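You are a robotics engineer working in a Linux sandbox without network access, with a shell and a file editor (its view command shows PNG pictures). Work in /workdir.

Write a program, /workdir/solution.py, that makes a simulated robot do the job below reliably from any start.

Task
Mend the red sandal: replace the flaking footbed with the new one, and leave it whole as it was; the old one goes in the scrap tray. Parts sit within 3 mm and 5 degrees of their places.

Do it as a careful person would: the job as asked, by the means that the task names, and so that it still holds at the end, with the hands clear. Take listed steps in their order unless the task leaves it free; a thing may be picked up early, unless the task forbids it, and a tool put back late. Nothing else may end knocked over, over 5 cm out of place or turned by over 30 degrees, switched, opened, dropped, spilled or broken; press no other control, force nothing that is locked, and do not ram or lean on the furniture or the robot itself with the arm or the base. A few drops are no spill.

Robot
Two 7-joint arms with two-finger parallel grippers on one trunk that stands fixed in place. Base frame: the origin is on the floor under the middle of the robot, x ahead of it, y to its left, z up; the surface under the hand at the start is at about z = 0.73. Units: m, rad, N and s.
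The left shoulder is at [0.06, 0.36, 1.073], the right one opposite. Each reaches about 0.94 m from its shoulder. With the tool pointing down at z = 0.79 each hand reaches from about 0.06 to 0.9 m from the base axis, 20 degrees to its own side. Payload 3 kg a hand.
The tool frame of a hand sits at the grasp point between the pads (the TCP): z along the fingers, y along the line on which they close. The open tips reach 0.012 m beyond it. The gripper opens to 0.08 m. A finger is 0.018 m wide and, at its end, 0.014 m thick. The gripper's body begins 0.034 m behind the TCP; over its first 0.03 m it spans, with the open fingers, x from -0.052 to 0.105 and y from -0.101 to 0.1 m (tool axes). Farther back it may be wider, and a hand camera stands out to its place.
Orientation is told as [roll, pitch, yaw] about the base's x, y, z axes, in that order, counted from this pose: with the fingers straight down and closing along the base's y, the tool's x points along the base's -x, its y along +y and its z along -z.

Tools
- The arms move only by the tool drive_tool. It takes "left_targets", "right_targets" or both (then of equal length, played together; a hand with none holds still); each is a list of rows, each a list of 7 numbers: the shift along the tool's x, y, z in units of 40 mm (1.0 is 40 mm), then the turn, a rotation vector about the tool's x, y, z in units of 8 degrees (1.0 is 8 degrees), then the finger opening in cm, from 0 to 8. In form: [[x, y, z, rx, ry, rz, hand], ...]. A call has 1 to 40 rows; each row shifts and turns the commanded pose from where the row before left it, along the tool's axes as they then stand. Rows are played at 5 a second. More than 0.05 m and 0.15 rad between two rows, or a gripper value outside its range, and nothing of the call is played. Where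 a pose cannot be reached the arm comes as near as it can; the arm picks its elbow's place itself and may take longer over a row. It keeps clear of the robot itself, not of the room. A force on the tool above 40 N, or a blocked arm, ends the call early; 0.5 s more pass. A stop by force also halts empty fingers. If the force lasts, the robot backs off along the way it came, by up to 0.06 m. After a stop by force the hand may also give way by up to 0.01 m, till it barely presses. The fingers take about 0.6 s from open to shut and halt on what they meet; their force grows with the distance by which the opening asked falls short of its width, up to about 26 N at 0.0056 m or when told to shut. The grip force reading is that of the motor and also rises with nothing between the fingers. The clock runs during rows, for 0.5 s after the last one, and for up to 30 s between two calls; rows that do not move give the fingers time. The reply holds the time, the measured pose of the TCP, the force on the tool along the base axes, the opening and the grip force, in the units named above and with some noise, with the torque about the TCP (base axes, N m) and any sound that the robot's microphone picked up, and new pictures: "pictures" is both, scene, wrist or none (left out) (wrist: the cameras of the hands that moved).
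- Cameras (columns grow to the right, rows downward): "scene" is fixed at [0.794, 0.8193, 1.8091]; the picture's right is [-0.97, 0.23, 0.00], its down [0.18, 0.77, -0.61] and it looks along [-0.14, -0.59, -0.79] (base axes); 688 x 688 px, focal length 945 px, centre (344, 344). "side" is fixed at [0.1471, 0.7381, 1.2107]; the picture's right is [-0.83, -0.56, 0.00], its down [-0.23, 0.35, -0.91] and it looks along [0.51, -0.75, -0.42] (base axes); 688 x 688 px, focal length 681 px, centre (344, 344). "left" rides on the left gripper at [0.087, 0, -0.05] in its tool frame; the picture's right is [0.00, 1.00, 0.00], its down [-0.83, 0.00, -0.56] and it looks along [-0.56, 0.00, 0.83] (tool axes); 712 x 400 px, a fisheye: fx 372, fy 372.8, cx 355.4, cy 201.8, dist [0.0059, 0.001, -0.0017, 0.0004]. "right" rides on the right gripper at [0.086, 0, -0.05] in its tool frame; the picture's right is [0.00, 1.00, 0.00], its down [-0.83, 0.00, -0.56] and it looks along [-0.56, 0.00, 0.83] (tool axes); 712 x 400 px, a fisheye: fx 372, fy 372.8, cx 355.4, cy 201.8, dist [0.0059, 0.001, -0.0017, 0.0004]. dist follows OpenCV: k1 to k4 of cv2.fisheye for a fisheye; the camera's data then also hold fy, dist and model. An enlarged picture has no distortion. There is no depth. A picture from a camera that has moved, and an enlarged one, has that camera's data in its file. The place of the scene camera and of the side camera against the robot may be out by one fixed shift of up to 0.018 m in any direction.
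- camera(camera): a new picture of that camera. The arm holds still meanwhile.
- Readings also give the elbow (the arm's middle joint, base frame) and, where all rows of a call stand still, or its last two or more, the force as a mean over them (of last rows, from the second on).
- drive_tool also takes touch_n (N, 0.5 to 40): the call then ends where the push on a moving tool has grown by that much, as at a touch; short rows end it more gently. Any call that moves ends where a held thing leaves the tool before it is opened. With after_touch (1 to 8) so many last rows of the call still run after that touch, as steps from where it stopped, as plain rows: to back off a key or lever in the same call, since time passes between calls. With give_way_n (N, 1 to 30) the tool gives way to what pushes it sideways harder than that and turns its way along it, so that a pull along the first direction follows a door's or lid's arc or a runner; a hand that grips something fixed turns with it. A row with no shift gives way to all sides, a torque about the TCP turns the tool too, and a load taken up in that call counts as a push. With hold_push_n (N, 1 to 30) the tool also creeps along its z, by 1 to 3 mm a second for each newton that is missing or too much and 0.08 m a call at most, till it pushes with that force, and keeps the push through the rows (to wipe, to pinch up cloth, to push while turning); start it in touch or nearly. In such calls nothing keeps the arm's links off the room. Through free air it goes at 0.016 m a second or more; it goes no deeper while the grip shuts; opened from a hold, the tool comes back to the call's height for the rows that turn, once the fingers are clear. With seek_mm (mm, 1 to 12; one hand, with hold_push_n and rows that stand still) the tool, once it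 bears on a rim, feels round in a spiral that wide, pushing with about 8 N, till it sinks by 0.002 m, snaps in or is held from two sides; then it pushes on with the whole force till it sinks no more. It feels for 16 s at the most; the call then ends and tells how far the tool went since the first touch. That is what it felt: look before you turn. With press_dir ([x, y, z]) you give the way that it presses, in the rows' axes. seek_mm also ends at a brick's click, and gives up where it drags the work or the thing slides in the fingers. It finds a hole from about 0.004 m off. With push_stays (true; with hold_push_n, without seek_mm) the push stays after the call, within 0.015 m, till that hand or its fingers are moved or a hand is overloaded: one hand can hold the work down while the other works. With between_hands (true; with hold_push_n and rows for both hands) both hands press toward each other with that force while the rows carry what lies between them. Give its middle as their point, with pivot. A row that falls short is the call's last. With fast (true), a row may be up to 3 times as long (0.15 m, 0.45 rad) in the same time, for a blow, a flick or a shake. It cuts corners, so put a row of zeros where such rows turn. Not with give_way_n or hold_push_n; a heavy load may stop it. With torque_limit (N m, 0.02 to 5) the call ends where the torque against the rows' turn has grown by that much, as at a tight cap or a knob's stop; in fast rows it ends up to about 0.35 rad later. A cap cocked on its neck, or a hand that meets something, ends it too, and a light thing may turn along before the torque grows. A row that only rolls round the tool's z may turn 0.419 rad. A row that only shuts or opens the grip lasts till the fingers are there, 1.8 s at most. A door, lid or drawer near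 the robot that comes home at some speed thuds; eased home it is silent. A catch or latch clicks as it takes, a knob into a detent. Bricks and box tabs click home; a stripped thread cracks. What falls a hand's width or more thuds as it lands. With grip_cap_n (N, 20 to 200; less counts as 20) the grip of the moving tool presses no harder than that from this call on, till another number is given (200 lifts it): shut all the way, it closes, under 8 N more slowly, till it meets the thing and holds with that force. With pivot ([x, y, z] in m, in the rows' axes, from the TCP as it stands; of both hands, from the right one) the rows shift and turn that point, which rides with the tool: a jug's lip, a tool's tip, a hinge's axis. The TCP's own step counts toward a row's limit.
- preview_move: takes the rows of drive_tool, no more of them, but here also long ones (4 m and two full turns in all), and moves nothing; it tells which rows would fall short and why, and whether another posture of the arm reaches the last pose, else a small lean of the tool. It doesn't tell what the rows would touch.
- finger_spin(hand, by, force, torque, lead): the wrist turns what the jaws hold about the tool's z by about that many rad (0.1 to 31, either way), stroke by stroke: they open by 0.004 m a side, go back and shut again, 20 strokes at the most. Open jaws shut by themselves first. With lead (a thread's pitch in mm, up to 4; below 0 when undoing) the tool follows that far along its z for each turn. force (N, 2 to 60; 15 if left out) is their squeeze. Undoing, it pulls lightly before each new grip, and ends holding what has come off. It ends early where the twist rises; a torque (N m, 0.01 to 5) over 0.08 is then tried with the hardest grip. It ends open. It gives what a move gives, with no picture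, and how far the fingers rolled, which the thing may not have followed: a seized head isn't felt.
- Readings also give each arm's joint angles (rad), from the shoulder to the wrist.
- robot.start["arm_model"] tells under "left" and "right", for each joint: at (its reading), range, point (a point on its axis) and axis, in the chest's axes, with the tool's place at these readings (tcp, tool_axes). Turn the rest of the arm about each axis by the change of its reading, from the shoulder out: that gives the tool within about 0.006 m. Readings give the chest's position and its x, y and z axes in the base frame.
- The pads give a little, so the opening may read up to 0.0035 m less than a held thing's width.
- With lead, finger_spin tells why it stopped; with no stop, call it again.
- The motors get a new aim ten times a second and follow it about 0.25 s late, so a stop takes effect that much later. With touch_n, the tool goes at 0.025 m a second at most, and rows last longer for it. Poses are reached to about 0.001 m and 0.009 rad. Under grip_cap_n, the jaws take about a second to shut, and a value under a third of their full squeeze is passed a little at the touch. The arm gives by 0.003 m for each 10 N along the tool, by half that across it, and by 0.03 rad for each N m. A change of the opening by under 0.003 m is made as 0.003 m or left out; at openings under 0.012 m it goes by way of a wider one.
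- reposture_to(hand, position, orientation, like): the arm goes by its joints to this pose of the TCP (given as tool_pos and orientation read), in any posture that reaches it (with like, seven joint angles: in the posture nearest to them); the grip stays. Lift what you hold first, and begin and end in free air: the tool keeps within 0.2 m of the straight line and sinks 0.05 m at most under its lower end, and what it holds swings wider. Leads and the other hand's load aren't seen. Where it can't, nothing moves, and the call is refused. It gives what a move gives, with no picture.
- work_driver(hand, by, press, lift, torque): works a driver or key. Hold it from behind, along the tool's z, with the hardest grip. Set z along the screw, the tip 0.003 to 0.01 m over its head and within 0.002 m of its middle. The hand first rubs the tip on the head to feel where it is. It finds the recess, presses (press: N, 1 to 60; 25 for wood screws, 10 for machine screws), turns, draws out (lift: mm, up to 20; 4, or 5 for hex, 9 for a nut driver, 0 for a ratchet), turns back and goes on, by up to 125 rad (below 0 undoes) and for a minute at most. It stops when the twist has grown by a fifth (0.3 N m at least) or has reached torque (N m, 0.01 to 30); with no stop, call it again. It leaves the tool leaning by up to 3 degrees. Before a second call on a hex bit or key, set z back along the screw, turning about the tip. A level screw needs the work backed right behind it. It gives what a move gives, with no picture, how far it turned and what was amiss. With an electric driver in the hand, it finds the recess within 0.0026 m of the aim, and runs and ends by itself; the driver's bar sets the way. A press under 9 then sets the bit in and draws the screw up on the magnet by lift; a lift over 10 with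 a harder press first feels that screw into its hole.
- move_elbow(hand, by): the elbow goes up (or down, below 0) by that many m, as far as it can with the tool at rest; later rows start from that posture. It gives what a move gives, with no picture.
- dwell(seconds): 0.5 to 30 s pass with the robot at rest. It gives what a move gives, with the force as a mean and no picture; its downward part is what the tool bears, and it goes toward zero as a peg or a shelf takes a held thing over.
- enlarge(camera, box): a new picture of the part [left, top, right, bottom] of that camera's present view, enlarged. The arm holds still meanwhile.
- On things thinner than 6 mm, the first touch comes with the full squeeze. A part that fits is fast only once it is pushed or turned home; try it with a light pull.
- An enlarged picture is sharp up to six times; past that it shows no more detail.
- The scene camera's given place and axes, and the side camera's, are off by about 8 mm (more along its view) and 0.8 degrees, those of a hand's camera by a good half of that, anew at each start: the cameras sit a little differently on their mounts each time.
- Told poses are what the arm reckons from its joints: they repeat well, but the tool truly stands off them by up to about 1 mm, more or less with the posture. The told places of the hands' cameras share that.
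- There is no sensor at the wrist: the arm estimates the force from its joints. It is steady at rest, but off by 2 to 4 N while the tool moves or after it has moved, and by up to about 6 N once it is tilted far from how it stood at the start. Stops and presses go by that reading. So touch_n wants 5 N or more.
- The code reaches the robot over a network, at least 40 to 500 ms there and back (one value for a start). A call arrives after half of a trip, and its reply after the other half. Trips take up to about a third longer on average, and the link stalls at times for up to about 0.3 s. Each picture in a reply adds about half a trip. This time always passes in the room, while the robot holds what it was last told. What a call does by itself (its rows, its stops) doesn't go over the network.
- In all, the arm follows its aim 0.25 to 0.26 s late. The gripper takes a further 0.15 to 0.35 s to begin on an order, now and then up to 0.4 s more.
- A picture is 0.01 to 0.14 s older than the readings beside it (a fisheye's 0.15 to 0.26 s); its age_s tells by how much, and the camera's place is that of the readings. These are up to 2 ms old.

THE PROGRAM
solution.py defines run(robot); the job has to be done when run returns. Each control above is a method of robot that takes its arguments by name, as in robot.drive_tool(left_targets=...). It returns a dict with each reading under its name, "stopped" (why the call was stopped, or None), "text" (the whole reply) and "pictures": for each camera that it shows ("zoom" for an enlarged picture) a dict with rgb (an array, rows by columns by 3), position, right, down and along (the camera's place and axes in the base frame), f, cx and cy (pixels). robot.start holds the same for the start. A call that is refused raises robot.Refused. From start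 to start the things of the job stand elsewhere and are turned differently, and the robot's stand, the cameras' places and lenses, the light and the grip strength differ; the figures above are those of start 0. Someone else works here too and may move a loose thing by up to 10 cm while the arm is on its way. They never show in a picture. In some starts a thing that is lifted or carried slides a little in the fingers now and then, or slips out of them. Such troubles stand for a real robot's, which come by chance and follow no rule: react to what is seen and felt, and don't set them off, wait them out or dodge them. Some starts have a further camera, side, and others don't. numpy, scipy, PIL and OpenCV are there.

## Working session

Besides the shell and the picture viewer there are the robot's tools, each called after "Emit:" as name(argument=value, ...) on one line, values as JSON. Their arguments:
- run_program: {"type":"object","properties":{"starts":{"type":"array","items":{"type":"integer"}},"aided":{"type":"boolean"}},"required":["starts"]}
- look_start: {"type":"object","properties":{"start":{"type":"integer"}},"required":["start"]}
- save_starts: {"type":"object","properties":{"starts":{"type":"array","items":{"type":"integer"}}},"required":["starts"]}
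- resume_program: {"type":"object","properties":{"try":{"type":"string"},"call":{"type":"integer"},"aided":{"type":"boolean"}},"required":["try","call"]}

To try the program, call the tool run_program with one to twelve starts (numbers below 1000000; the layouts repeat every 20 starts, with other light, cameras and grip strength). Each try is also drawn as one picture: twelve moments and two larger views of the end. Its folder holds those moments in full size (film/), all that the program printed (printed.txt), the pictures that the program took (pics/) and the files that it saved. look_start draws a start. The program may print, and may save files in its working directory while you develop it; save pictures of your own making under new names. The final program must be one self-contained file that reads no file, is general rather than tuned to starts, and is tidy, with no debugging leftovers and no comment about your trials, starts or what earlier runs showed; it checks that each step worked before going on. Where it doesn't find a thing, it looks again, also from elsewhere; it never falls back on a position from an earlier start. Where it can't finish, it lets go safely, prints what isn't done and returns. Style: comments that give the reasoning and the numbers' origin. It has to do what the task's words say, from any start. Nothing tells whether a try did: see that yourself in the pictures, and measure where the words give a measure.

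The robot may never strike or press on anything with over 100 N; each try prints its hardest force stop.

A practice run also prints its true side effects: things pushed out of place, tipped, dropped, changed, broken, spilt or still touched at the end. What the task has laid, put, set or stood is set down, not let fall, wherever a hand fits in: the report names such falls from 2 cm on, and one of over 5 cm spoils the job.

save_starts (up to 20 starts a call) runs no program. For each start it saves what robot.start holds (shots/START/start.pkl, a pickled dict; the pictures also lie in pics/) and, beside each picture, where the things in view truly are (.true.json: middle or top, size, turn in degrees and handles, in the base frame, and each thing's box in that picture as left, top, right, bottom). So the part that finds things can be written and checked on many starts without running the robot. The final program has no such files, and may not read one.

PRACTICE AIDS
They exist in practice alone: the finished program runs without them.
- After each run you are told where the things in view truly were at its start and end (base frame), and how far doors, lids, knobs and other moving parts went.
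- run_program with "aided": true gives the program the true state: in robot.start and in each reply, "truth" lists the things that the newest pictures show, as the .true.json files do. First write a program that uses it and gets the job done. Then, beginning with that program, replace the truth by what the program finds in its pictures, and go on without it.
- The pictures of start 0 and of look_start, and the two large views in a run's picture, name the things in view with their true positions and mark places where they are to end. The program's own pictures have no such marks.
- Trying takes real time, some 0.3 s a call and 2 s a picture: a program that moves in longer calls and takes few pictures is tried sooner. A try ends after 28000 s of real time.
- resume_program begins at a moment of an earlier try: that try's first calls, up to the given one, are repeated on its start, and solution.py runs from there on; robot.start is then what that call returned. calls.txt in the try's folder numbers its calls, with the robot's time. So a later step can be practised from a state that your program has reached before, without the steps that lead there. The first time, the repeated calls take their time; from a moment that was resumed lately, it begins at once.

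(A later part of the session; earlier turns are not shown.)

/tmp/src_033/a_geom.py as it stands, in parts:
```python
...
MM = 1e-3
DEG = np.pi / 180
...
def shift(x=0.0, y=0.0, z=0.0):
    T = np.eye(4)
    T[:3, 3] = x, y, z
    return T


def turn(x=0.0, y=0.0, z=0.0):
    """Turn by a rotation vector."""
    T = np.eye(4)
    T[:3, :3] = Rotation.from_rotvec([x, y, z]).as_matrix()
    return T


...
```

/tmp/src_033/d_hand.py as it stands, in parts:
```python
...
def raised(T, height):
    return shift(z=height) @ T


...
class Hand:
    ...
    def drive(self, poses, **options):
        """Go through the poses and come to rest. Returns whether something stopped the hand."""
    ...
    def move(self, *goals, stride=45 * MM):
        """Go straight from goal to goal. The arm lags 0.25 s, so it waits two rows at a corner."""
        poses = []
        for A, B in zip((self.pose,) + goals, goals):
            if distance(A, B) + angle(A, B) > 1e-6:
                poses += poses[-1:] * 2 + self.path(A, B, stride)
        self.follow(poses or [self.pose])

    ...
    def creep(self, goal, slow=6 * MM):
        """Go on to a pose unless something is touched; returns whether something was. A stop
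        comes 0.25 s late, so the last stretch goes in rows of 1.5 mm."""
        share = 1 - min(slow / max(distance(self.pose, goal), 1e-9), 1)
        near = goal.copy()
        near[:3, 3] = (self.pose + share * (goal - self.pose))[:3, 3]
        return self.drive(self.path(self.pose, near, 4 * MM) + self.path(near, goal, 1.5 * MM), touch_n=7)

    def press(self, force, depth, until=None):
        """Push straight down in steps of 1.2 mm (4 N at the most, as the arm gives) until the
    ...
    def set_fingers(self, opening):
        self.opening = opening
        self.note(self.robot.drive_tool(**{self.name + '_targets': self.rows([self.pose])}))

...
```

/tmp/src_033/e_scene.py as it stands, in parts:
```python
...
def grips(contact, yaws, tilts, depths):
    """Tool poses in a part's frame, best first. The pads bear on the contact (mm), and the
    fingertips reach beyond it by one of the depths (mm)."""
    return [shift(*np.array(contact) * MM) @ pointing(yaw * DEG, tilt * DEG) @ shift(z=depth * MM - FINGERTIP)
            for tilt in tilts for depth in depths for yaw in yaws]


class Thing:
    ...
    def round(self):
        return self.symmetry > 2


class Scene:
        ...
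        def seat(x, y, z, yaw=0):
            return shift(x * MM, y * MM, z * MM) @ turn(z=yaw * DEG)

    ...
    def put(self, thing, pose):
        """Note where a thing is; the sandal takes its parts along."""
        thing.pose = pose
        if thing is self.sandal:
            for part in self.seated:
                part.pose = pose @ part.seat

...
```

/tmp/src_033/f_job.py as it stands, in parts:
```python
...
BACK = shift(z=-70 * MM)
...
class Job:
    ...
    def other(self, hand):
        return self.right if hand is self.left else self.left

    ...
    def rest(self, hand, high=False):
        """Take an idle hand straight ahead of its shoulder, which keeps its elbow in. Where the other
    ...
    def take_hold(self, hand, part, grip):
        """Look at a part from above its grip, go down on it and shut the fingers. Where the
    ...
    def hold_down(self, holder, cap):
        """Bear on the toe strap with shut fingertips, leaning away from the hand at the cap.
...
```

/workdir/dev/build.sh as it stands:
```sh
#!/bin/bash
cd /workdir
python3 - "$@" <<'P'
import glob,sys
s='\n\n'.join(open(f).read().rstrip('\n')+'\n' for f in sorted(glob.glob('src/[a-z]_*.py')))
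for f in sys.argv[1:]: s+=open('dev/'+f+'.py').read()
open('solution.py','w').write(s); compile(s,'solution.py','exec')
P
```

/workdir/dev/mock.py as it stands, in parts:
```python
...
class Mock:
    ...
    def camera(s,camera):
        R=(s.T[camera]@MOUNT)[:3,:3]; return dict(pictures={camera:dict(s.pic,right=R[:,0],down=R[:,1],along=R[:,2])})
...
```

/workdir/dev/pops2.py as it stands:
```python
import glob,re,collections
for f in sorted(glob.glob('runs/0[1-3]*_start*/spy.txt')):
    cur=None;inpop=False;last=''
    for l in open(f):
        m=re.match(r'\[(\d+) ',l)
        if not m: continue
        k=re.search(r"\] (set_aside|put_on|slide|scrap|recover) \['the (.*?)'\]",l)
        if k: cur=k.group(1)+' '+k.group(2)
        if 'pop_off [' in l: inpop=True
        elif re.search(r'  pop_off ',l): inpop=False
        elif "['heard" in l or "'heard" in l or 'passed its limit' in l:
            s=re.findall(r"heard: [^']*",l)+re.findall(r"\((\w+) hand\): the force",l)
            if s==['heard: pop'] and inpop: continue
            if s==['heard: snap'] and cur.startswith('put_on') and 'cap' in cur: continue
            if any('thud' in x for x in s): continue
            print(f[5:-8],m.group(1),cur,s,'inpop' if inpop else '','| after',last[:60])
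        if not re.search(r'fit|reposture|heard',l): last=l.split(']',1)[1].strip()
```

```bash
cd /workdir; python3 dev/pops2.py | grep -v "\['heard: pop'\]  | after press" | grep -v "after \['stopped" | grep "^0[23]\|^01[4-9]" | cut -c1-170 | head -30; for f in 028_start8:164 032_start6:112; do r=${f%:*}; n=${f#*:}; grep -v 'fit\|reposture' runs/$r/spy.txt | awk -v n=$n '{c=substr($1,2)+0} c>=n-24 && c<=n' | cut -c1-140; echo; done
```

```text
014_start32 170 set_aside ankle strap ['left']  | after shut left gap 64.3 gf 41.1
018_start46 116 set_aside right rear cap ['heard: pop', 'left']  | after press left F 12.7 [ 0.548  -0.0091  0.8098]
020_start0 127 set_aside right rear cap ['heard: pop', 'left']  | after press left F 11.2 [0.5455 0.0227 0.8095]
020_start2 69 set_aside left rear cap ['right']  | after press right F 10.2 [0.5471 0.0089 0.8098]
024_start2 69 set_aside left rear cap ['heard: pop', 'right']  | after press right F 10.2 [0.547  0.0099 0.8098]
024_start9 579 put_on right rear cap ['right']  | after creep right  at [ 0.413 -0.09   0.749] [ -0. -18.  30.] off 
025_start2 68 set_aside left rear cap ['heard: pop, pop', 'right']  | after press right F 11.2 [0.5474 0.0085 0.8099]
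025_start3 416 slide sandal ['right']  | after ## moved red sandal sole [0.501, 0.002, 0.747] [0.559, 0.016
025_start3 416 slide sandal ['right']  | after gaps [77.3, 60.2] [array([0.572, 0.339, 1.012]), array([0.53
025_start3 416 slide sandal ['right']  | after gaps [77.3, 60.2] [array([0.572, 0.339, 1.012]), array([0.53
025_start9 96 set_aside left front cap ['heard: pop', 'right']  | after press right F 9.7 [ 0.5558 -0.0062  0.8104]
028_start11 45 slide sandal ['right']  | after ## moved red sandal sole [0.474, -0.029, 0.747] [0.478, -0.0
028_start2 70 set_aside left rear cap ['heard: pop', 'right'] inpop | after pop_off ['left', 'right'] real 254
028_start3 287 set_aside right front cap ['heard: pop', 'left']  | after pop_off  hand F -7.1 holder F 13.6
028_start7 73 set_aside left rear cap ['heard: pop', 'right'] inpop | after pop_off ['left', 'right'] real 258
028_start8 100 set_aside left front cap ['heard: pop', 'right'] inpop | after pop_off ['left', 'right'] real 359
028_start9 68 set_aside left rear cap ['heard: pop', 'right'] inpop | after pop_off ['left', 'right'] real 216
028_start9 96 set_aside left front cap ['heard: pop', 'right'] inpop | after pop_off ['left', 'right'] real 333
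032_start6 45 slide sandal ['heard: pop']  | after creep right  at [ 0.498 -0.03   0.796] [-0.  0. -4.] off [0.
[143 250s]   creep left  at [0.555 0.071 0.775] [  1. -18. -90.] off [-0.  -0.1 -0.2] F 0.8
[144 251s]   shut left gap 13.0 gf 22.9
[154 264s]   press right F 11.2 [0.5543 0.0031 0.8099]
[154 264s] pop_off ['left', 'right'] real 514
[164 275s]   pop_off  hand F -1.9 holder F 11.9

[91 149s]   creep left  at [0.558 0.062 0.774] [  0. -18. -91.] off [0.5 0.1 0.2] F 2.4
[92 150s]   shut left gap 12.9 gf 41.1
[102 162s]   press right F 11.0 [ 0.5561 -0.0053  0.81  ]
[102 162s] pop_off ['left', 'right'] real 347
[112 172s]   pop_off  hand F 0.0 holder F 11.4
```

```bash
cd /workdir; sed -n 40,56p runs/033_start200/calls.txt | awk '{printf "%s:%s:%s  ", $1,$2,substr($4,1,3)}'; echo; grep -v 'reposture' runs/032_start6/spy.txt | awk '{c=substr($1,2)+0} c>=40 && c<=50' | cut -c1-150; grep -v 'reposture' runs/034_start200/spy.txt | awk '{c=substr($1,2)+0} c>=40 && c<=50' | cut -c1-150; cat > dev/probe2.py <<'E'

def run(robot):
    print([l for l in robot.start['text'].splitlines() if l.startswith(('heard', 'clock', 'left_fin', 'right_fin', 'stop'))])
E
dev/build.sh probe2
```

```text
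40:76.2:pre  41:81.0:dri  42:82.4:rep  43:82.5:cam  44:84.0:dri  45:88.3:dri  46:89.4:dri  47:91.2:dri  48:102.0:dri  49:103.3:dri  50:105.2:dri  51:105.4:cam  52:108.6:dri  53:109.8:rep  54:110.1:pre  55:112.8:dri  56:114.2:rep  
[42 74s]   fit 18 track red sandal sole sup 0.59 moved [-1.   0.7  0.1] [-0.   0.1  0.1] err [ 0.1 -0.1  0.8] yaw -95/-95 tilt 0/0
[44 79s]   creep right  at [ 0.498 -0.03   0.796] [-0.  0. -4.] off [0.4 0.1 0.2] F 0.0
[45 79s]     ['heard: pop']
[45 81s]   shut right gap 37.1 gf 40.6
[46 81s]    ## moved red sandal sole [0.502, 0.024, 0.747] [0.5, 0.001, 0.747]
[49 92s]   fit 19 track red sandal sole sup 0.55 moved [0.2 1.2 0.3] [-0.4  0.1 -1.2] err [0.2 0.8 1. ] yaw -1/-1 tilt 0/0
[49 92s] set_aside ['the left rear cap'] real 184
[43 87s]   fit 18 track red sandal sole sup 0.58 moved [ 0.4 -0.4  0.1] [ 0.1  0.1 -0.2] err [-0.1  0.1  1. ] yaw -92/-92 tilt 0/0
[45 93s]   creep right  at [0.609 0.017 0.795] [ 0. -0. -2.] off [-0.3 -0.2 -0.6] F 0.6
[46 95s]   shut right gap 36.9 gf 42.0
[47 95s]    ## moved red sandal sole [0.611, 0.072, 0.747] [0.5, 0.031, 0.747]
[50 107s]   fit 19 track red sandal sole sup 0.56 moved [0.  1.8 0.1] [-0.2  0.2 -0.9] err [0.4 0.9 0.8] yaw -1/-1 tilt 0/0
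[50 107s] set_aside ['the left rear cap'] real 115
```

Emit:
resume_program(try="033_start200", call=47)

```text
start 200: the program ran to its end; ended at 91 s after 0 calls; force stops 0; side effects: rs toe strap is still touched; picture: runs/049_start200/film.png
truly, at the start (base frame, m): red sandal sole middle [0.611, 0.072, 0.747], turned -92.0 degrees; new footbed middle [0.622, 0.34, 0.748], turned 0.0 degrees; heel pad middle [0.613, 0.162, 0.757], turned -92.0 degrees; toe strap middle [0.609, 0.017, 0.775], turned -92.0 degrees; ankle strap middle [0.613, 0.15, 0.786], turned -92.0 degrees; brass cap middle [0.551, 0.019, 0.763], turned -92.0 degrees; brass cap middle [0.667, 0.015, 0.763], turned -92.0 degrees; brass cap middle [0.563, 0.133, 0.763], turned -92.0 degrees; brass cap middle [0.661, 0.13, 0.763], turned -92.0 degrees; flaking footbed middle [0.611, 0.072, 0.751], turned -92.0 degrees; scrap tray top [0.584, -0.197, 0.734], turned -95.0 degrees; scrap tray middle [0.584, -0.197, 0.745], turned -95.0 degrees; leaflet middle [0.879, 0.112, 0.863], turned -88.0 degrees
truly, at the end (base frame, m): red sandal sole middle [0.611, 0.072, 0.747], turned -92.0 degrees; new footbed middle [0.622, 0.34, 0.748], turned 0.0 degrees; heel pad middle [0.613, 0.162, 0.757], turned -92.0 degrees; toe strap middle [0.609, 0.017, 0.775], turned -92.0 degrees; ankle strap middle [0.613, 0.15, 0.786], turned -92.0 degrees; brass cap middle [0.551, 0.019, 0.763], turned -92.0 degrees; brass cap middle [0.667, 0.015, 0.763], turned -92.0 degrees; brass cap middle [0.563, 0.133, 0.763], turned -92.0 degrees; brass cap middle [0.661, 0.13, 0.763], turned -92.0 degrees; flaking footbed middle [0.611, 0.072, 0.751], turned -92.0 degrees; scrap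 tray top [0.584, -0.197, 0.734], turned -95.0 degrees; scrap tray middle [0.584, -0.197, 0.745], turned -95.0 degrees; leaflet middle [0.879, 0.112, 0.863], turned -88.0 degrees
['clock: 91.2', 'left_finger_gap: 0.08', 'right_finger_gap: 0.0369']
```

```bash
cd /workdir; cat > dev/tprobe.py <<'E'

def tjob(robot):
    job = Job(robot); sc = job.scene
    def tr():
        out = {}
        for c in ('scene',):
            for t in robot.camera(camera=c)['truth']:
                if 'centre' in t: out.setdefault(t['name'], []).append(t)
        return out
    t = tr(); s = t['red sandal sole'][0]
    P = lambda t, z: shift(t['centre'][0], t['centre'][1], z) @ turn(z=t['yaw'] * DEG)
    sc.height = s['centre'][2] - 0.017; sc.put(sc.sandal, P(s, sc.height)); sc.put(sc.new, P(t['new footbed'][0], sc.height + 0.016))
    sc.put(sc.tray, P(t['scrap tray'][-1], sc.height) @ turn(z=90 * DEG)); job.home = sc.sandal.pose
    job.track = lambda *a: None; job.look = lambda *a: None
    for h in job.hands: h.opening = h.gap if h.gap > 0.002 else 0
    return job
def trial(job, cap, n=9):
    hand = job.left if cap.seat[1, 3] > 0 else job.right; holder = job.other(hand)
    job.rest(holder); job.take_hold(hand, cap, cap.grips[0]); job.hold_down(holder, cap); F = []
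    for k in range(n):
        s = hand.drive([raised(hand.pose, 0.6 * MM)]); F.append(hand.bearing)
        if s or 'pop' in hand.sounds: break
    print(cap.name, F, holder.bearing, hand.sounds, holder.sounds, s)
    holder.move(raised(holder.pose, 6 * MM), stride=2 * MM); hand.set_fingers(cap.opening); hand.load = None; hand.sounds = ''
    holder.move(holder.pose @ BACK); hand.move(hand.pose @ BACK)
E
cat > dev/probe2.py <<'E'

def run(robot):
    job = tjob(robot); trial(job, job.scene.caps[1])
E
dev/build.sh tprobe probe2
```

```text
(no output)
```

Emit:
resume_program(try="033_start200", call=51, aided=true)

```text
start 200: the program ran to its end; ended at 142 s after 24 calls; force stops 0; side effects: none; picture: runs/050_start200/film.png
truly, at the start (base frame, m): red sandal sole middle [0.611, 0.072, 0.747], turned -92.0 degrees; new footbed middle [0.622, 0.34, 0.748], turned 0.0 degrees; heel pad middle [0.613, 0.162, 0.757], turned -92.0 degrees; toe strap middle [0.609, 0.017, 0.775], turned -92.0 degrees; ankle strap middle [0.613, 0.15, 0.786], turned -92.0 degrees; brass cap middle [0.551, 0.019, 0.763], turned -92.0 degrees; brass cap middle [0.667, 0.015, 0.763], turned -92.0 degrees; brass cap middle [0.563, 0.133, 0.763], turned -92.0 degrees; brass cap middle [0.661, 0.13, 0.763], turned -92.0 degrees; flaking footbed middle [0.611, 0.072, 0.751], turned -92.0 degrees; scrap tray top [0.584, -0.197, 0.734], turned -95.0 degrees; scrap tray middle [0.584, -0.197, 0.745], turned -95.0 degrees; leaflet middle [0.879, 0.112, 0.863], turned -88.0 degrees
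truly, at the end (base frame, m): red sandal sole middle [0.5, 0.031, 0.747], turned -1.0 degrees; new footbed middle [0.622, 0.34, 0.748], turned 0.0 degrees; heel pad middle [0.409, 0.033, 0.757], turned -5.0 degrees; toe strap middle [0.554, 0.031, 0.775], turned 0.0 degrees; ankle strap middle [0.422, 0.033, 0.786], turned -1.0 degrees; brass cap middle [0.554, -0.027, 0.763], turned -1.0 degrees; brass cap middle [0.555, 0.089, 0.764], turned -1.0 degrees; brass cap middle [0.439, -0.017, 0.763], turned -1.0 degrees; brass cap middle [0.44, 0.081, 0.763], turned -1.0 degrees; flaking footbed middle [0.499, 0.031, 0.751], turned -1.0 degrees; scrap tray top [0.584, -0.197, 0.734], turned -95.0 degrees; scrap tray middle [0.584, -0.197, 0.745], turned -95.0 degrees; leaflet middle [0.879, 0.112, 0.863], turned -88.0 degrees
the left front cap [1.5, -1.3, 1.5] 10.7 heard: pop  False
```

```bash
cd /workdir; cat > dev/probe2.py <<'E'

def run(robot):
    print([l for l in robot.start['text'].splitlines() if l.startswith(('heard', 'clock', 'left_f', 'right_f', 'stop'))])
    job = tjob(robot); L, R = job.hands; L.opening = R.opening = 0
    R.move(raised(R.pose, 6 * MM), stride=2 * MM); L.set_fingers(30 * MM); R.move(R.pose @ BACK); L.move(L.pose @ BACK); print(L.sounds, R.sounds); L.sounds = R.sounds = ''
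    trial(job, job.scene.caps[1])
E
dev/build.sh tprobe probe2
```

```text
(no output)
```

Emit:
resume_program(try="033_start200", call=74, aided=true)

```text
start 200: the program ran to its end; ended at 186 s after 33 calls; force stops 0; side effects: none; picture: runs/051_start200/film.png
truly, at the start (base frame, m): red sandal sole middle [0.611, 0.072, 0.747], turned -92.0 degrees; new footbed middle [0.622, 0.34, 0.748], turned 0.0 degrees; heel pad middle [0.613, 0.162, 0.757], turned -92.0 degrees; toe strap middle [0.609, 0.017, 0.775], turned -92.0 degrees; ankle strap middle [0.613, 0.15, 0.786], turned -92.0 degrees; brass cap middle [0.551, 0.019, 0.763], turned -92.0 degrees; brass cap middle [0.667, 0.015, 0.763], turned -92.0 degrees; brass cap middle [0.563, 0.133, 0.763], turned -92.0 degrees; brass cap middle [0.661, 0.13, 0.763], turned -92.0 degrees; flaking footbed middle [0.611, 0.072, 0.751], turned -92.0 degrees; scrap tray top [0.584, -0.197, 0.734], turned -95.0 degrees; scrap tray middle [0.584, -0.197, 0.745], turned -95.0 degrees; leaflet middle [0.879, 0.112, 0.863], turned -88.0 degrees
truly, at the end (base frame, m): red sandal sole middle [0.501, 0.032, 0.747], turned -1.0 degrees; new footbed middle [0.622, 0.34, 0.748], turned 0.0 degrees; heel pad middle [0.411, 0.034, 0.757], turned -5.0 degrees; toe strap middle [0.555, 0.032, 0.775], turned 0.0 degrees; ankle strap middle [0.423, 0.033, 0.786], turned -1.0 degrees; brass cap middle [0.555, -0.027, 0.763], turned -1.0 degrees; brass cap middle [0.556, 0.09, 0.763], turned -1.0 degrees; brass cap middle [0.44, -0.016, 0.763], turned -1.0 degrees; brass cap middle [0.441, 0.082, 0.764], turned -1.0 degrees; flaking footbed middle [0.5, 0.032, 0.751], turned -1.0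 degrees; scrap tray top [0.584, -0.197, 0.734], turned -95.0 degrees; scrap tray middle [0.584, -0.197, 0.745], turned -95.0 degrees; leaflet middle [0.879, 0.112, 0.863], turned -88.0 degrees
['clock: 139.2', 'left_ft_force: [-0.2, 1.3, 1.5]', 'left_finger_gap: 0.0127', 'right_ft_force: [-1.2, -0.5, 12.2]', 'right_finger_gap: 0.0', 'heard: pop, pop']
 heard: snap
the left front cap [-0.1, -3.0, -3.4, -6.1, -6.1, -7.7, -8.1, -8.9, -9.0] 13.1   False
```

```bash
cd /workdir; cat > dev/probe2.py <<'E'

def run(robot):
    job = Job(robot); L, R = job.left, job.right; L.opening = R.opening = 0; T = L.pose
    def pull(n):
        F = []; L.sounds = ''
        for k in range(n):
            s = L.drive([raised(L.pose, 0.6 * MM)]); F.append(L.bearing)
            if s or 'pop' in L.sounds: break
        print('pull', F, R.bearing, L.sounds, s, np.round((L.pose - T)[:3, 3] * 1e3, 1))
    def push():
        L.sounds = ''; f = L.press(20, 12 * MM, until='snap'); print('push', f, L.sounds, np.round((L.pose - T)[:3, 3] * 1e3, 1)); L.move(raised(L.pose, max(f, 0) * 0.3 * MM))
    R.press(5, 6 * MM)
    pull(8); push(); pull(12)
    if 'pop' in L.sounds:
        L.move(raised(L.pose, 8 * MM)); L.creep(raised(T, 2.5 * MM)); push(); L.set_fingers(25 * MM); L.set_fingers(0); pull(12)
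E
dev/build.sh probe2
```

```text
(no output)
```

Emit:
resume_program(try="034_start200", call=102, aided=true)

```text
start 200: the program ran to its end; ended at 211 s after 23 calls; force stops 0; side effects: rs toe strap is still touched; rs cap1 is still touched; picture: runs/052_start200/film.png
truly, at the start (base frame, m): red sandal sole middle [0.611, 0.072, 0.747], turned -92.0 degrees; new footbed middle [0.622, 0.34, 0.748], turned 0.0 degrees; heel pad middle [0.613, 0.162, 0.757], turned -92.0 degrees; toe strap middle [0.609, 0.017, 0.775], turned -92.0 degrees; ankle strap middle [0.613, 0.15, 0.786], turned -92.0 degrees; brass cap middle [0.551, 0.019, 0.763], turned -92.0 degrees; brass cap middle [0.667, 0.015, 0.763], turned -92.0 degrees; brass cap middle [0.563, 0.133, 0.763], turned -92.0 degrees; brass cap middle [0.661, 0.13, 0.763], turned -92.0 degrees; flaking footbed middle [0.611, 0.072, 0.751], turned -92.0 degrees; scrap tray top [0.584, -0.197, 0.734], turned -95.0 degrees; scrap tray middle [0.584, -0.197, 0.745], turned -95.0 degrees; leaflet middle [0.879, 0.112, 0.863], turned -88.0 degrees
truly, at the end (base frame, m): red sandal sole middle [0.5, 0.031, 0.749], turned 0.0 degrees; new footbed middle [0.622, 0.34, 0.748], turned 0.0 degrees; heel pad middle [0.41, 0.032, 0.758], turned -6.0 degrees; toe strap middle [0.555, 0.03, 0.776], turned 0.0 degrees; ankle strap middle [0.422, 0.031, 0.788], turned -1.0 degrees; brass cap middle [0.555, -0.027, 0.763], turned 0.0 degrees; brass cap middle [0.555, 0.089, 0.765], turned 0.0 degrees; brass cap middle [0.44, -0.019, 0.764], turned 0.0 degrees; brass cap middle [0.445, 0.135, 0.736], turned -1.0 degrees; flaking footbed middle [0.5, 0.031, 0.753], turned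 0.0 degrees; scrap tray middle [0.584, -0.197, 0.745], turned -95.0 degrees; leaflet middle [0.879, 0.112, 0.863], turned -88.0 degrees
pull [0.7, -2.1, 2.1] 18.2 heard: pop False [-0.7 -0.2  2.1]
push 5.9 heard: snap [-0.5 -0.1  0. ]
pull [3.4, 0.7, -2.0, -2.0, -4.9, -5.1, -7.2, -8.9, -8.7, -11.4, -11.5, -12.9] 20.4  False [-0.9 -0.5  2.1]
```

```bash
cd /workdir; ls src dev; wc -c src/*; grep -n "^def \|^class \|    def " src/f_job.py
```

```text
dev:
L.py
T.py
arm.py
base.py
build.sh
cal0.py
cal0L.npy
cases.py
cr.py
e1.py
e2.py
e3.py
e4.py
e5.py
e6.py
e7.py
e8.py
ed.py
fault.py
fb_outline.npy
geo.py
lg.sh
lib.py
maps.py
meas1.py
mkfault.py
mock.py
mock2.py
mock3.py
models0.py
mont.py
nfpose.npy
pops.py
pops2.py
pp.py
probe2.py
probe_pop.py
probe_unwind.py
sf.py
show.py
spy.py
stat0.py
stat1.py
t_find.py
tprobe.py
vm.py
x1.py
x2.py

src:
a_geom.py
b_parts.py
c_view.py
d_hand.py
e_scene.py
f_job.py
10147 src/a_geom.py
 6253 src/b_parts.py
17782 src/c_view.py
13976 src/d_hand.py
 9221 src/e_scene.py
36434 src/f_job.py
93813 total
23:class Job:
24:    def __init__(self, robot):
33:    def other(self, hand):
38:    def is_clear(self, pose, cloud, opening, margin=1.5 * MM):
43:    def travel(self, hand, goal, land=True):
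58:    def can_work(self, hand, poses):
64:    def rest(self, hand, high=False):
75:    def look(self, hand, thing=None):
81:    def survey(self):
92:    def look_around(self, hand, thing):
104:    def detect(self, thing, views, rests, heights, reach=np.inf):
144:    def track(self, thing, views):
158:    def get_bearings(self, sandal):
187:    def choose(self, part, targets, grips, hands=None, avoid=NOTHING):
198:            def cost(option):
215:    def take_hold(self, hand, part, grip):
232:    def hold_down(self, holder, cap):
246:    def pop_off(self, hand, holder):
257:    def pick(self, part, targets, grips=None, avoid=NOTHING):
282:    def see_hold(self, hand, views):
296:    def let_go(self, hand):
307:    def hover(self, hand, base, place):
312:        def over():
333:    def free_places(self, part, roomy=False):
358:    def tray_places(self, part):
364:    def put_down(self, hand, target):
368:        def release():
380:    def set_aside(self, part):
385:    def scrap(self, part):
400:    def thread(self, hand, goal):
412:    def put_on(self, part):
442:    def rooms(self, stations):
449:    def route(self, goal, swing):
464:    def slide(self, sandal, goal):
479:    def turn_to_work(self, sandal, shunned=None):
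493:    def put_back(self, sandal):
500:    def back_off(self, hand):
518:    def unload(self, hand):
531:    def find(self, thing):
538:        def looks():
573:    def regrip(self, part):
597:    def make_way(self, part):
607:    def recover(self, thing, cramped):
633:    def insist(self, action, thing):
648:    def clear_hands(self):
655:    def mend(self):
670:def run(robot):
```

```bash
cd /workdir; sed -n 1,335p src/f_job.py
```

```text
# ---------------------------------------------------------------------------------------------
# The job
# ---------------------------------------------------------------------------------------------

# From 70 mm back along the fingers, a gripping place lies in the middle of the hand's picture.
BACK = shift(z=-70 * MM)
# A mesh at its true pose has about half of its outline on edges, a misplaced one under a third.
SEEN, SURE = 0.3, 0.38
# Spreads, shifts then turns. A thing that lies flat is sought this far around where it was:
FLAT = np.array([3 * MM, 3 * MM, 0.7 * MM, 0.15 * DEG, 0.15 * DEG, 2 * DEG])
# In the tool frame, a part sits about as it was gripped, or it has slid between the pads
# and turned about the line that joins them; in the other ways they keep it.
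FIRM = np.array([1 * MM, 0.7 * MM, 0.1 * MM, 0.7 * DEG, 1 * DEG, 1 * DEG])
SLID = np.array([3 * MM, 0.7 * MM, 4 * MM, 0.7 * DEG, 4 * DEG, 1 * DEG])
# Points across the top of the tray, which keep a leaning hand's camera from dipping into it.
TRAY_LID = level(np.mgrid[-0.15:0.151:0.015, -0.09:0.091:0.015].reshape(2, -1).T, 0.035)
NOTHING = np.zeros((0, 3))
# Leaning further than this, a part lies on its side or is upside down.
TOPPLED = 50 * DEG
ATTEMPTS = 6


class Job:
    def __init__(self, robot):
        readings = dict(robot.start)
        self.hands = self.left, self.right = Hand(robot, readings, 'left'), Hand(robot, readings, 'right')
        self.scene = Scene()
        self.setbacks = Setback, robot.Refused
        self.random = np.random.default_rng(0)
        # How often the present step has failed, and where the sandal stood at first.
        self.attempt, self.home = 0, None

    def other(self, hand):
        return self.right if hand is self.left else self.left

    # ----- getting about

    def is_clear(self, pose, cloud, opening, margin=1.5 * MM):
        """Whether a hand at a pose keeps off the table and off the points of a cloud."""
        boxes = hand_boxes(opening)
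        return apply(pose, corners(boxes))[:, 2].min() > self.scene.height and clearance(boxes, pose, cloud) > margin

    def travel(self, hand, goal, land=True):
        """Go up, across and, to land, down to a pose. The way is no higher than it takes to
        pass everything: what slips out of the fingers then has the least way to fall."""
        cloud = np.vstack([self.scene.cloud(hand.load), self.other(hand).shell])
        boxes = hand_boxes(max(hand.opening, hand.gap))
        if hand.load:
            held = apply(hand.hold, hand.load.mesh.vertices)
            boxes = np.concatenate([boxes, [[held.min(0), held.max(0)]]])
        start, margin = hand.pose, (7 if hand.load else 15) * MM
        for height in min(start[2, 3], goal[2, 3]) + 0.004 * np.arange(36) ** 1.3:
            A, B = (raised(T, max(height - T[2, 3], 0)) for T in (start, goal))
            if all(clearance(boxes, T, cloud) > margin for T in [A] + hand.path(A, B, 15 * MM)):
                return hand.move(A, B, goal if land else B)
        raise Setback(f'the {hand.name} hand finds no clear way')

    def can_work(self, hand, poses):
        """Send the other hand to rest, and tell whether this one then gets through the poses."""
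        other = self.other(hand)
        self.rest(other, high=any(other.side * T[1, 3] > 0.13 for T in poses))
        return all(self.is_clear(T, other.shell, 80 * MM, 30 * MM) for T in poses) and hand.can_reach(poses)

    def rest(self, hand, high=False):
        """Take an idle hand straight ahead of its shoulder, which keeps its elbow in. Where the other
        is to work on this side, it goes so high that the other's wrist, 0.3 m long, fits under it."""
        homes = [shift(0.57, hand.side * 0.34, TABLE_HEIGHT + height) @ pointing(hand.easy_yaw)
                 for height in (0.28, 0.43)[high:]]
        if min(distance(hand.pose, home) for home in homes) > 0.02:
            self.travel(hand, homes[0])
            hand.swing_elbow()

    # ----- seeing

    def look(self, hand, thing=None):
        """Views from where the hand is, with a closer one of a thing that is small."""
        if hand.load:
            self.scene.put(hand.load, hand.pose @ hand.hold)
        return hand.look(thing.mesh, thing.pose) if thing else hand.look()

    def survey(self):
        """Pictures of the whole table from 0.42 m. The hands stay above 1.03 m, over the
        leaflet, and apart. The fingers hide other spots each time, and others at each attempt."""
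        views = []
        for hand in self.hands:
            yaw = -hand.side * (self.attempt % 3) * 20 * DEG
            for x, y, elevation in ((0.82, 0.18, 70), (0.62, 0.32, 85), (0.40, 0.24, 85)) if not hand.load else ():
                self.travel(hand, aimed([x, hand.side * y, TABLE_HEIGHT], yaw, elevation * DEG, 0.42))
                views += hand.look()
        return views

    def look_around(self, hand, thing):
        """Views of a thing from 0.28 m and from three sides, as far as the hand gets there."""
        views = []
        for yaw in np.array([45, -45, -135]) + (self.attempt % 3 and self.random.uniform(-30, 30)):
            pose = aimed(thing.centre, hand.side * yaw * DEG, 70 * DEG, 0.28)
            if self.is_clear(pose, self.scene.cloud(), hand.opening, 0.02) and self.can_work(hand, [pose]):
                with suppress(Setback):
                    self.travel(hand, pose)
                    hand.swing_elbow()
                    views += self.look(hand, thing)
        return views

    def detect(self, thing, views, rests, heights, reach=np.inf):
        """Search pictures for a thing in one of the resting poses, at any yaw, at about one of the
        heights over the table and within reach of where it was. Returns the best pose and its support."""
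        scene, mesh = self.scene, thing.mesh
        loose = self.home is not None and thing in scene.parts
        others = scene.shapes(thing) if loose else []
        twins = [part.centre for part in scene.parts if loose and part is not thing]
        pitch = np.clip(mesh.radius / 8, 4 * MM, 15 * MM)
        stride = max(10 * DEG, pitch / mesh.radius)
        grid = np.mgrid[0.2:1.0:pitch, -0.7:0.7:pitch].reshape(2, -1).T
        if reach < np.inf:
            grid = grid[np.linalg.norm(grid - thing.centre[:2], axis=1) < reach + pitch]
        if thing in scene.caps:
            grid = grid[cKDTree(np.array(twins)[:, :2]).query(grid)[0] > 10 * MM]
        guesses = [(0.0, thing.pose), (0.0, scene.sandal.pose @ thing.seat)] if loose else []
        for height in heights:
            places = level(grid, scene.height + height)
            if thing.round:
                # It makes much the same spot however it lies, which spares the search elsewhere.
                spots = [pose[:3, 3] for _, pose in candidates(mesh, views, np.eye(4), np.zeros(1), places, 4)]
                places = places[cKDTree(spots).query(places)[0] < 12 * MM]
            for rest in rests:
                yaws = np.arange(0, 2 * np.pi / (thing.symmetry if abs(rest[2, 2]) > 0.99 else 1), stride)
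                guesses += candidates(mesh, views, rest, yaws, places, 3 if len(rests) < 5 else 1)
        spreads = [np.array([pitch / 2, pitch / 2, 3 * MM, 0.1 * DEG, 0.1 * DEG, 0.4 * stride]),
                   np.array([pitch / 2, pitch / 2, 6 * MM, 6 * DEG, 6 * DEG, 0.4 * stride])][:1 + loose]
        fits = [(thing.pose, 0.0, -np.inf)]
        for score, guess in guesses:
            pose, support = fit_tightest(mesh, guess, views, spreads, shift(*apply(guess, mesh.centre)), others)
            # A footbed also fits the other one and the sole, a cap any of its three twins.
            if not loose or (roofed(apply(pose, mesh.skin[:100]), others).mean() < 0.5
                             and np.linalg.norm(twins - apply(pose, mesh.centre), axis=1).min() > 8 * MM):
                fits.append((pose, support, score))
        pose, support, _ = max(fits, key=lambda f: f[1] + 0.2 * f[2] / len(views))
        if thing.pose is not None and lean(pose) < 45 * DEG:
            # Of the turns that look alike, it keeps the one nearest to what it had.
            pose = min((pose @ turn(z=2 * np.pi * k / thing.symmetry) for k in range(thing.symmetry)),
                       key=lambda T: abs(wrap(heading(T) - heading(thing.pose))))
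        return pose, support

    def track(self, thing, views):
        """Correct a thing's pose by new views; a seated part goes with the whole sandal. The
        tray shows hardly more than its rim, which does not tell its height."""
        scene = self.scene
        thing = scene.sandal if thing in scene.seated else thing
        pose, spread = thing.pose, FLAT * [1, 1, 1, 1, 1, not thing.round]
        if thing is scene.tray:
            pose, spread = shift(*pose[:2, 3], scene.height) @ turn(z=heading(pose)), FLAT * [1, 1, 0, 0, 0, 1]
        pose, support = fit(thing.mesh, pose, views, spread, others=scene.shapes(thing))
        thing.lost = support < SEEN
        if thing.lost:
            raise Setback(f'{thing.name} is not where it was')
        scene.put(thing, pose)

    def get_bearings(self, sandal):
        """Find the things, learn how the cameras sit, and map the table."""
        scene = self.scene
        views = self.survey()
        for hand in self.hands:
            own = [view for view in views if view.camera is hand.camera]
            hand.camera.learn_tint(own)
            calibrate(own)
        for thing, height in ((sandal, 0), (scene.tray, 0), (scene.new, 16 * MM)):
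            pose, support = self.detect(thing, views, [np.eye(4)], [height])
            if support < SEEN:
                raise Setback(f'{thing.name} is not to be seen')
            scene.put(thing, pose)
        scene.map_table(views)
        # Seen from opposite sides, an error in a camera's axes cannot pass for a shift.
        close = [view for hand in self.hands for view in self.look_around(hand, sandal)]
        if len(close) < 4:
            raise Setback('the sandal cannot be seen from enough sides')
        pose = calibrate(close, sandal.mesh, sandal.pose)
        if any(fit(sandal.mesh, pose, [view], FLAT / 5)[1] < SEEN for view in close):
            raise Setback('the pictures do not agree on the sandal')
        scene.height = pose[2, 3]
        scene.put(sandal, shift(*pose[:3, 3]) @ turn(z=heading(pose)))
        self.track(scene.tray, views)
        self.track(scene.new, views)
        self.home, scene.stand = sandal.pose, scene.new.pose

    # ----- gripping

    def choose(self, part, targets, grips, hands=None, avoid=NOTHING):
        """The first target, with the best hand and grip, for which the hand fits and reaches
        at both ends. At the target it also keeps off the points to avoid. Best is an early grip
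        with 5 mm of room, a wrist far from its stops, and the hand on whose side the work is.
        If a step keeps failing, chance varies the choice."""
        cloud = self.scene.cloud(part)
        usable = [(0.1 * rank + (not self.is_clear(part.pose @ grip, cloud, part.opening, 5 * MM))
                   + (self.attempt > 1) * self.random.random(), grip)
                  for rank, grip in enumerate(grips) if self.is_clear(part.pose @ grip, cloud, part.opening)]
        cloud, previews = np.vstack([cloud, avoid]), 0
        for target in islice(targets, 400 if usable else 0):
            def cost(option):
                hand, rank, grip = option
                middle = (part.pose[1, 3] + target[1, 3]) / 2 - self.scene.sandal.pose[1, 3]
                twist = max(abs(hand.angles(T @ grip)[2] - hand.easy_yaw) for T in (part.pose, target))
                return rank + 2 * max(twist - 100 * DEG, 0) + 20 * max(-hand.side * middle, 0)

            fitting = [(rank, grip) for rank, grip in usable if self.is_clear(target @ grip, cloud, part.opening)]
            options = [(hand, *option) for hand in hands or self.hands for option in fitting]
            for hand, _, grip in sorted(options, key=cost):
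                here, there = part.pose @ grip, target @ grip
                if self.can_work(hand, [here @ BACK, here, there, there @ BACK]):
                    return hand, grip, target
                previews += 1
            if previews > 60:
                break
        raise Cramped(f'no grip on {part.name} serves')

    def take_hold(self, hand, part, grip):
        """Look at a part from above its grip, go down on it and shut the fingers. Where the
        other hand is to come close, the elbow goes out to make room for its forearm."""
        hand.opening = part.opening
        self.travel(hand, part.pose @ grip @ BACK)
        hand.swing_elbow(0.5 if self.scene.is_fast(part) else 0)
        self.track(part, self.look(hand, None if part in self.scene.seated else part))
        pose = part.pose @ grip
        hand.move(pose @ shift(z=-55 * MM))
        if hand.creep(pose):
            raise Setback(f'something is in the way at {part.name}')
        hand.settle(pose, 0.8 * MM)
        hand.set_fingers(0)
        if abs(hand.gap - part.width) > 4 * MM:
            raise Setback(f'the fingers missed {part.name}')
        hand.load, hand.hold = part, inv(hand.pose) @ part.pose

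    def hold_down(self, holder, cap):
        """Bear on the toe strap with shut fingertips, leaning away from the hand at the cap.
        The nearer to the cap, the less the sandal levers; this leaves 12 mm between the hands."""
        x, y = (0, -6) if cap.seat[0, 3] > 0 else (-7, 8)
        tilt = (35 + 6 * (self.attempt % 2)) * DEG
        spot = (self.scene.toe.pose @ shift(x * MM, -holder.side * y * MM, 41 * MM)
                @ pointing(-holder.side * 90 * DEG, tilt) @ shift(-9 * MM, 0, -FINGERTIP))
        holder.opening = 0
        self.travel(holder, spot @ BACK)
        holder.move(spot @ shift(z=-15 * MM))
        holder.move(raised(spot, 2 * MM), stride=4 * MM)
        if holder.press(9, 12 * MM) < 6:
            raise Setback('the sandal cannot be held down')

    def pop_off(self, hand, holder):
        """Pull a cap in steps of 0.6 mm (2 N) till it pops, or by 6 mm if it is loose already.
        The sandal levers the pull threefold onto the holder, which so feels a cap that sticks."""
        low, idle, hand.sounds = hand.pose, holder.bearing, ''
        for _ in range(10):
            if hand.drive([raised(hand.pose, 0.6 * MM)]) or 'pop' in hand.sounds:
                break
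        if holder.bearing > idle + 10 and 'pop' not in hand.sounds:
            hand.creep(low)
            raise Setback(f'{hand.load.name} did not pop off')

    def pick(self, part, targets, grips=None, avoid=NOTHING):
        """Grip a part and draw it straight up, 2 mm past the posts' tips; returns the hand and
        the target that it can bring the part to. A cap holds on with about 6 N, more than the
        sandal weighs, so the other hand holds the sandal down meanwhile."""
        scene, fast, hands = self.scene, self.scene.is_fast(part), None
        if fast:
            part.pose = scene.sandal.pose @ part.seat
            grips, hands = part.grips[:1], [self.left if part.seat[1, 3] > 0 else self.right]
        hand, grip, target = self.choose(part, targets, grips or part.grips, hands, avoid)
        self.take_hold(hand, part, grip)
        holder, low = self.other(hand), hand.pose
        if fast:
            self.hold_down(holder, part)
            self.pop_off(hand, holder)
        if hand.drive(hand.path(hand.pose, raised(low, 17 * MM), 2 * MM)):
            raise Setback(f'{part.name} did not come up')
        scene.set_seated(part, False)
        if fast:
            holder.move(raised(holder.pose, 6 * MM), stride=2 * MM)
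            holder.move(holder.pose @ BACK)
            self.rest(holder)
        if abs(hand.gap - part.width) > 5 * MM:
            raise Setback(f'{part.name} slipped in the fingers')
        return hand, target

    def see_hold(self, hand, views):
        """Measure how the part sits in the fingers; returns whether it is seen there. The foam
        pad is squashed to their opening, which reads 1.4 mm less than the width they hold."""
        scene, part, tool = self.scene, hand.load, views[0].tool
        squash = np.diag([1, (hand.gap + 1.4 * MM) / (36 * MM) if part is scene.pad else 1, 1, 1])
        for spreads in ((FIRM, SLID), (SLID, SLID * [3, 1, 2, 1, 4, 1])):
            pose, support = fit_tightest(part.mesh, tool @ squash @ hand.hold, views, spreads, tool @ squash,
                                         scene.shapes(part, scene.sandal))
            if support > SEEN:
                hand.hold = inv(tool @ squash) @ pose
                part.pose = tool @ hand.hold
                return True
        return False

    def let_go(self, hand):
        """Open, back off along the fingers and look at the part from there."""
        part = hand.load
        self.scene.put(part, hand.pose @ hand.hold)
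        hand.load = None
        hand.set_fingers(part.opening)
        hand.move(hand.pose @ BACK, stride=15 * MM)
        return self.look(hand, part)

    # ----- moving parts

    def hover(self, hand, base, place):
        """Bring the held part over a place on the sandal or the tray, 7 mm higher than posts
        and rim, and measure both. The new footbed will hide the sole, so it stops short first."""
        part = hand.load

        def over():
            return raised(base.pose @ place, 41 * MM - place[2, 3]) @ inv(hand.hold)

        if part is self.scene.new:
            self.travel(hand, shift(y=hand.side * 0.11) @ over(), land=False)
            views = self.look(hand)
            self.see_hold(hand, views)
            self.track(base, views)
        self.travel(hand, over())
        views = self.look(hand, part)
        if not self.see_hold(hand, views):
            raise Setback(f'{part.name} is not to be seen in the fingers')
        if part is not self.scene.new:
            self.track(base, views)
        # Fingertips that come 2 mm too deep at the very end only stop the hand that much early.
        lowest = raised(base.pose @ place @ inv(hand.hold), 2 * MM)
        if not self.is_clear(lowest, self.scene.cloud(part), part.opening, 0):
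            raise Setback(f'{part.name} has slid too far in the fingers')
        hand.move(over())
        hand.settle(over(), 0.35 * MM)

    def free_places(self, part, roomy=False):
        """Poses on bare table with 35 mm of room around the part, the nearest first. Or the roomiest,
        others each time and facing along x, the way in which a hand is freest to lean."""
```

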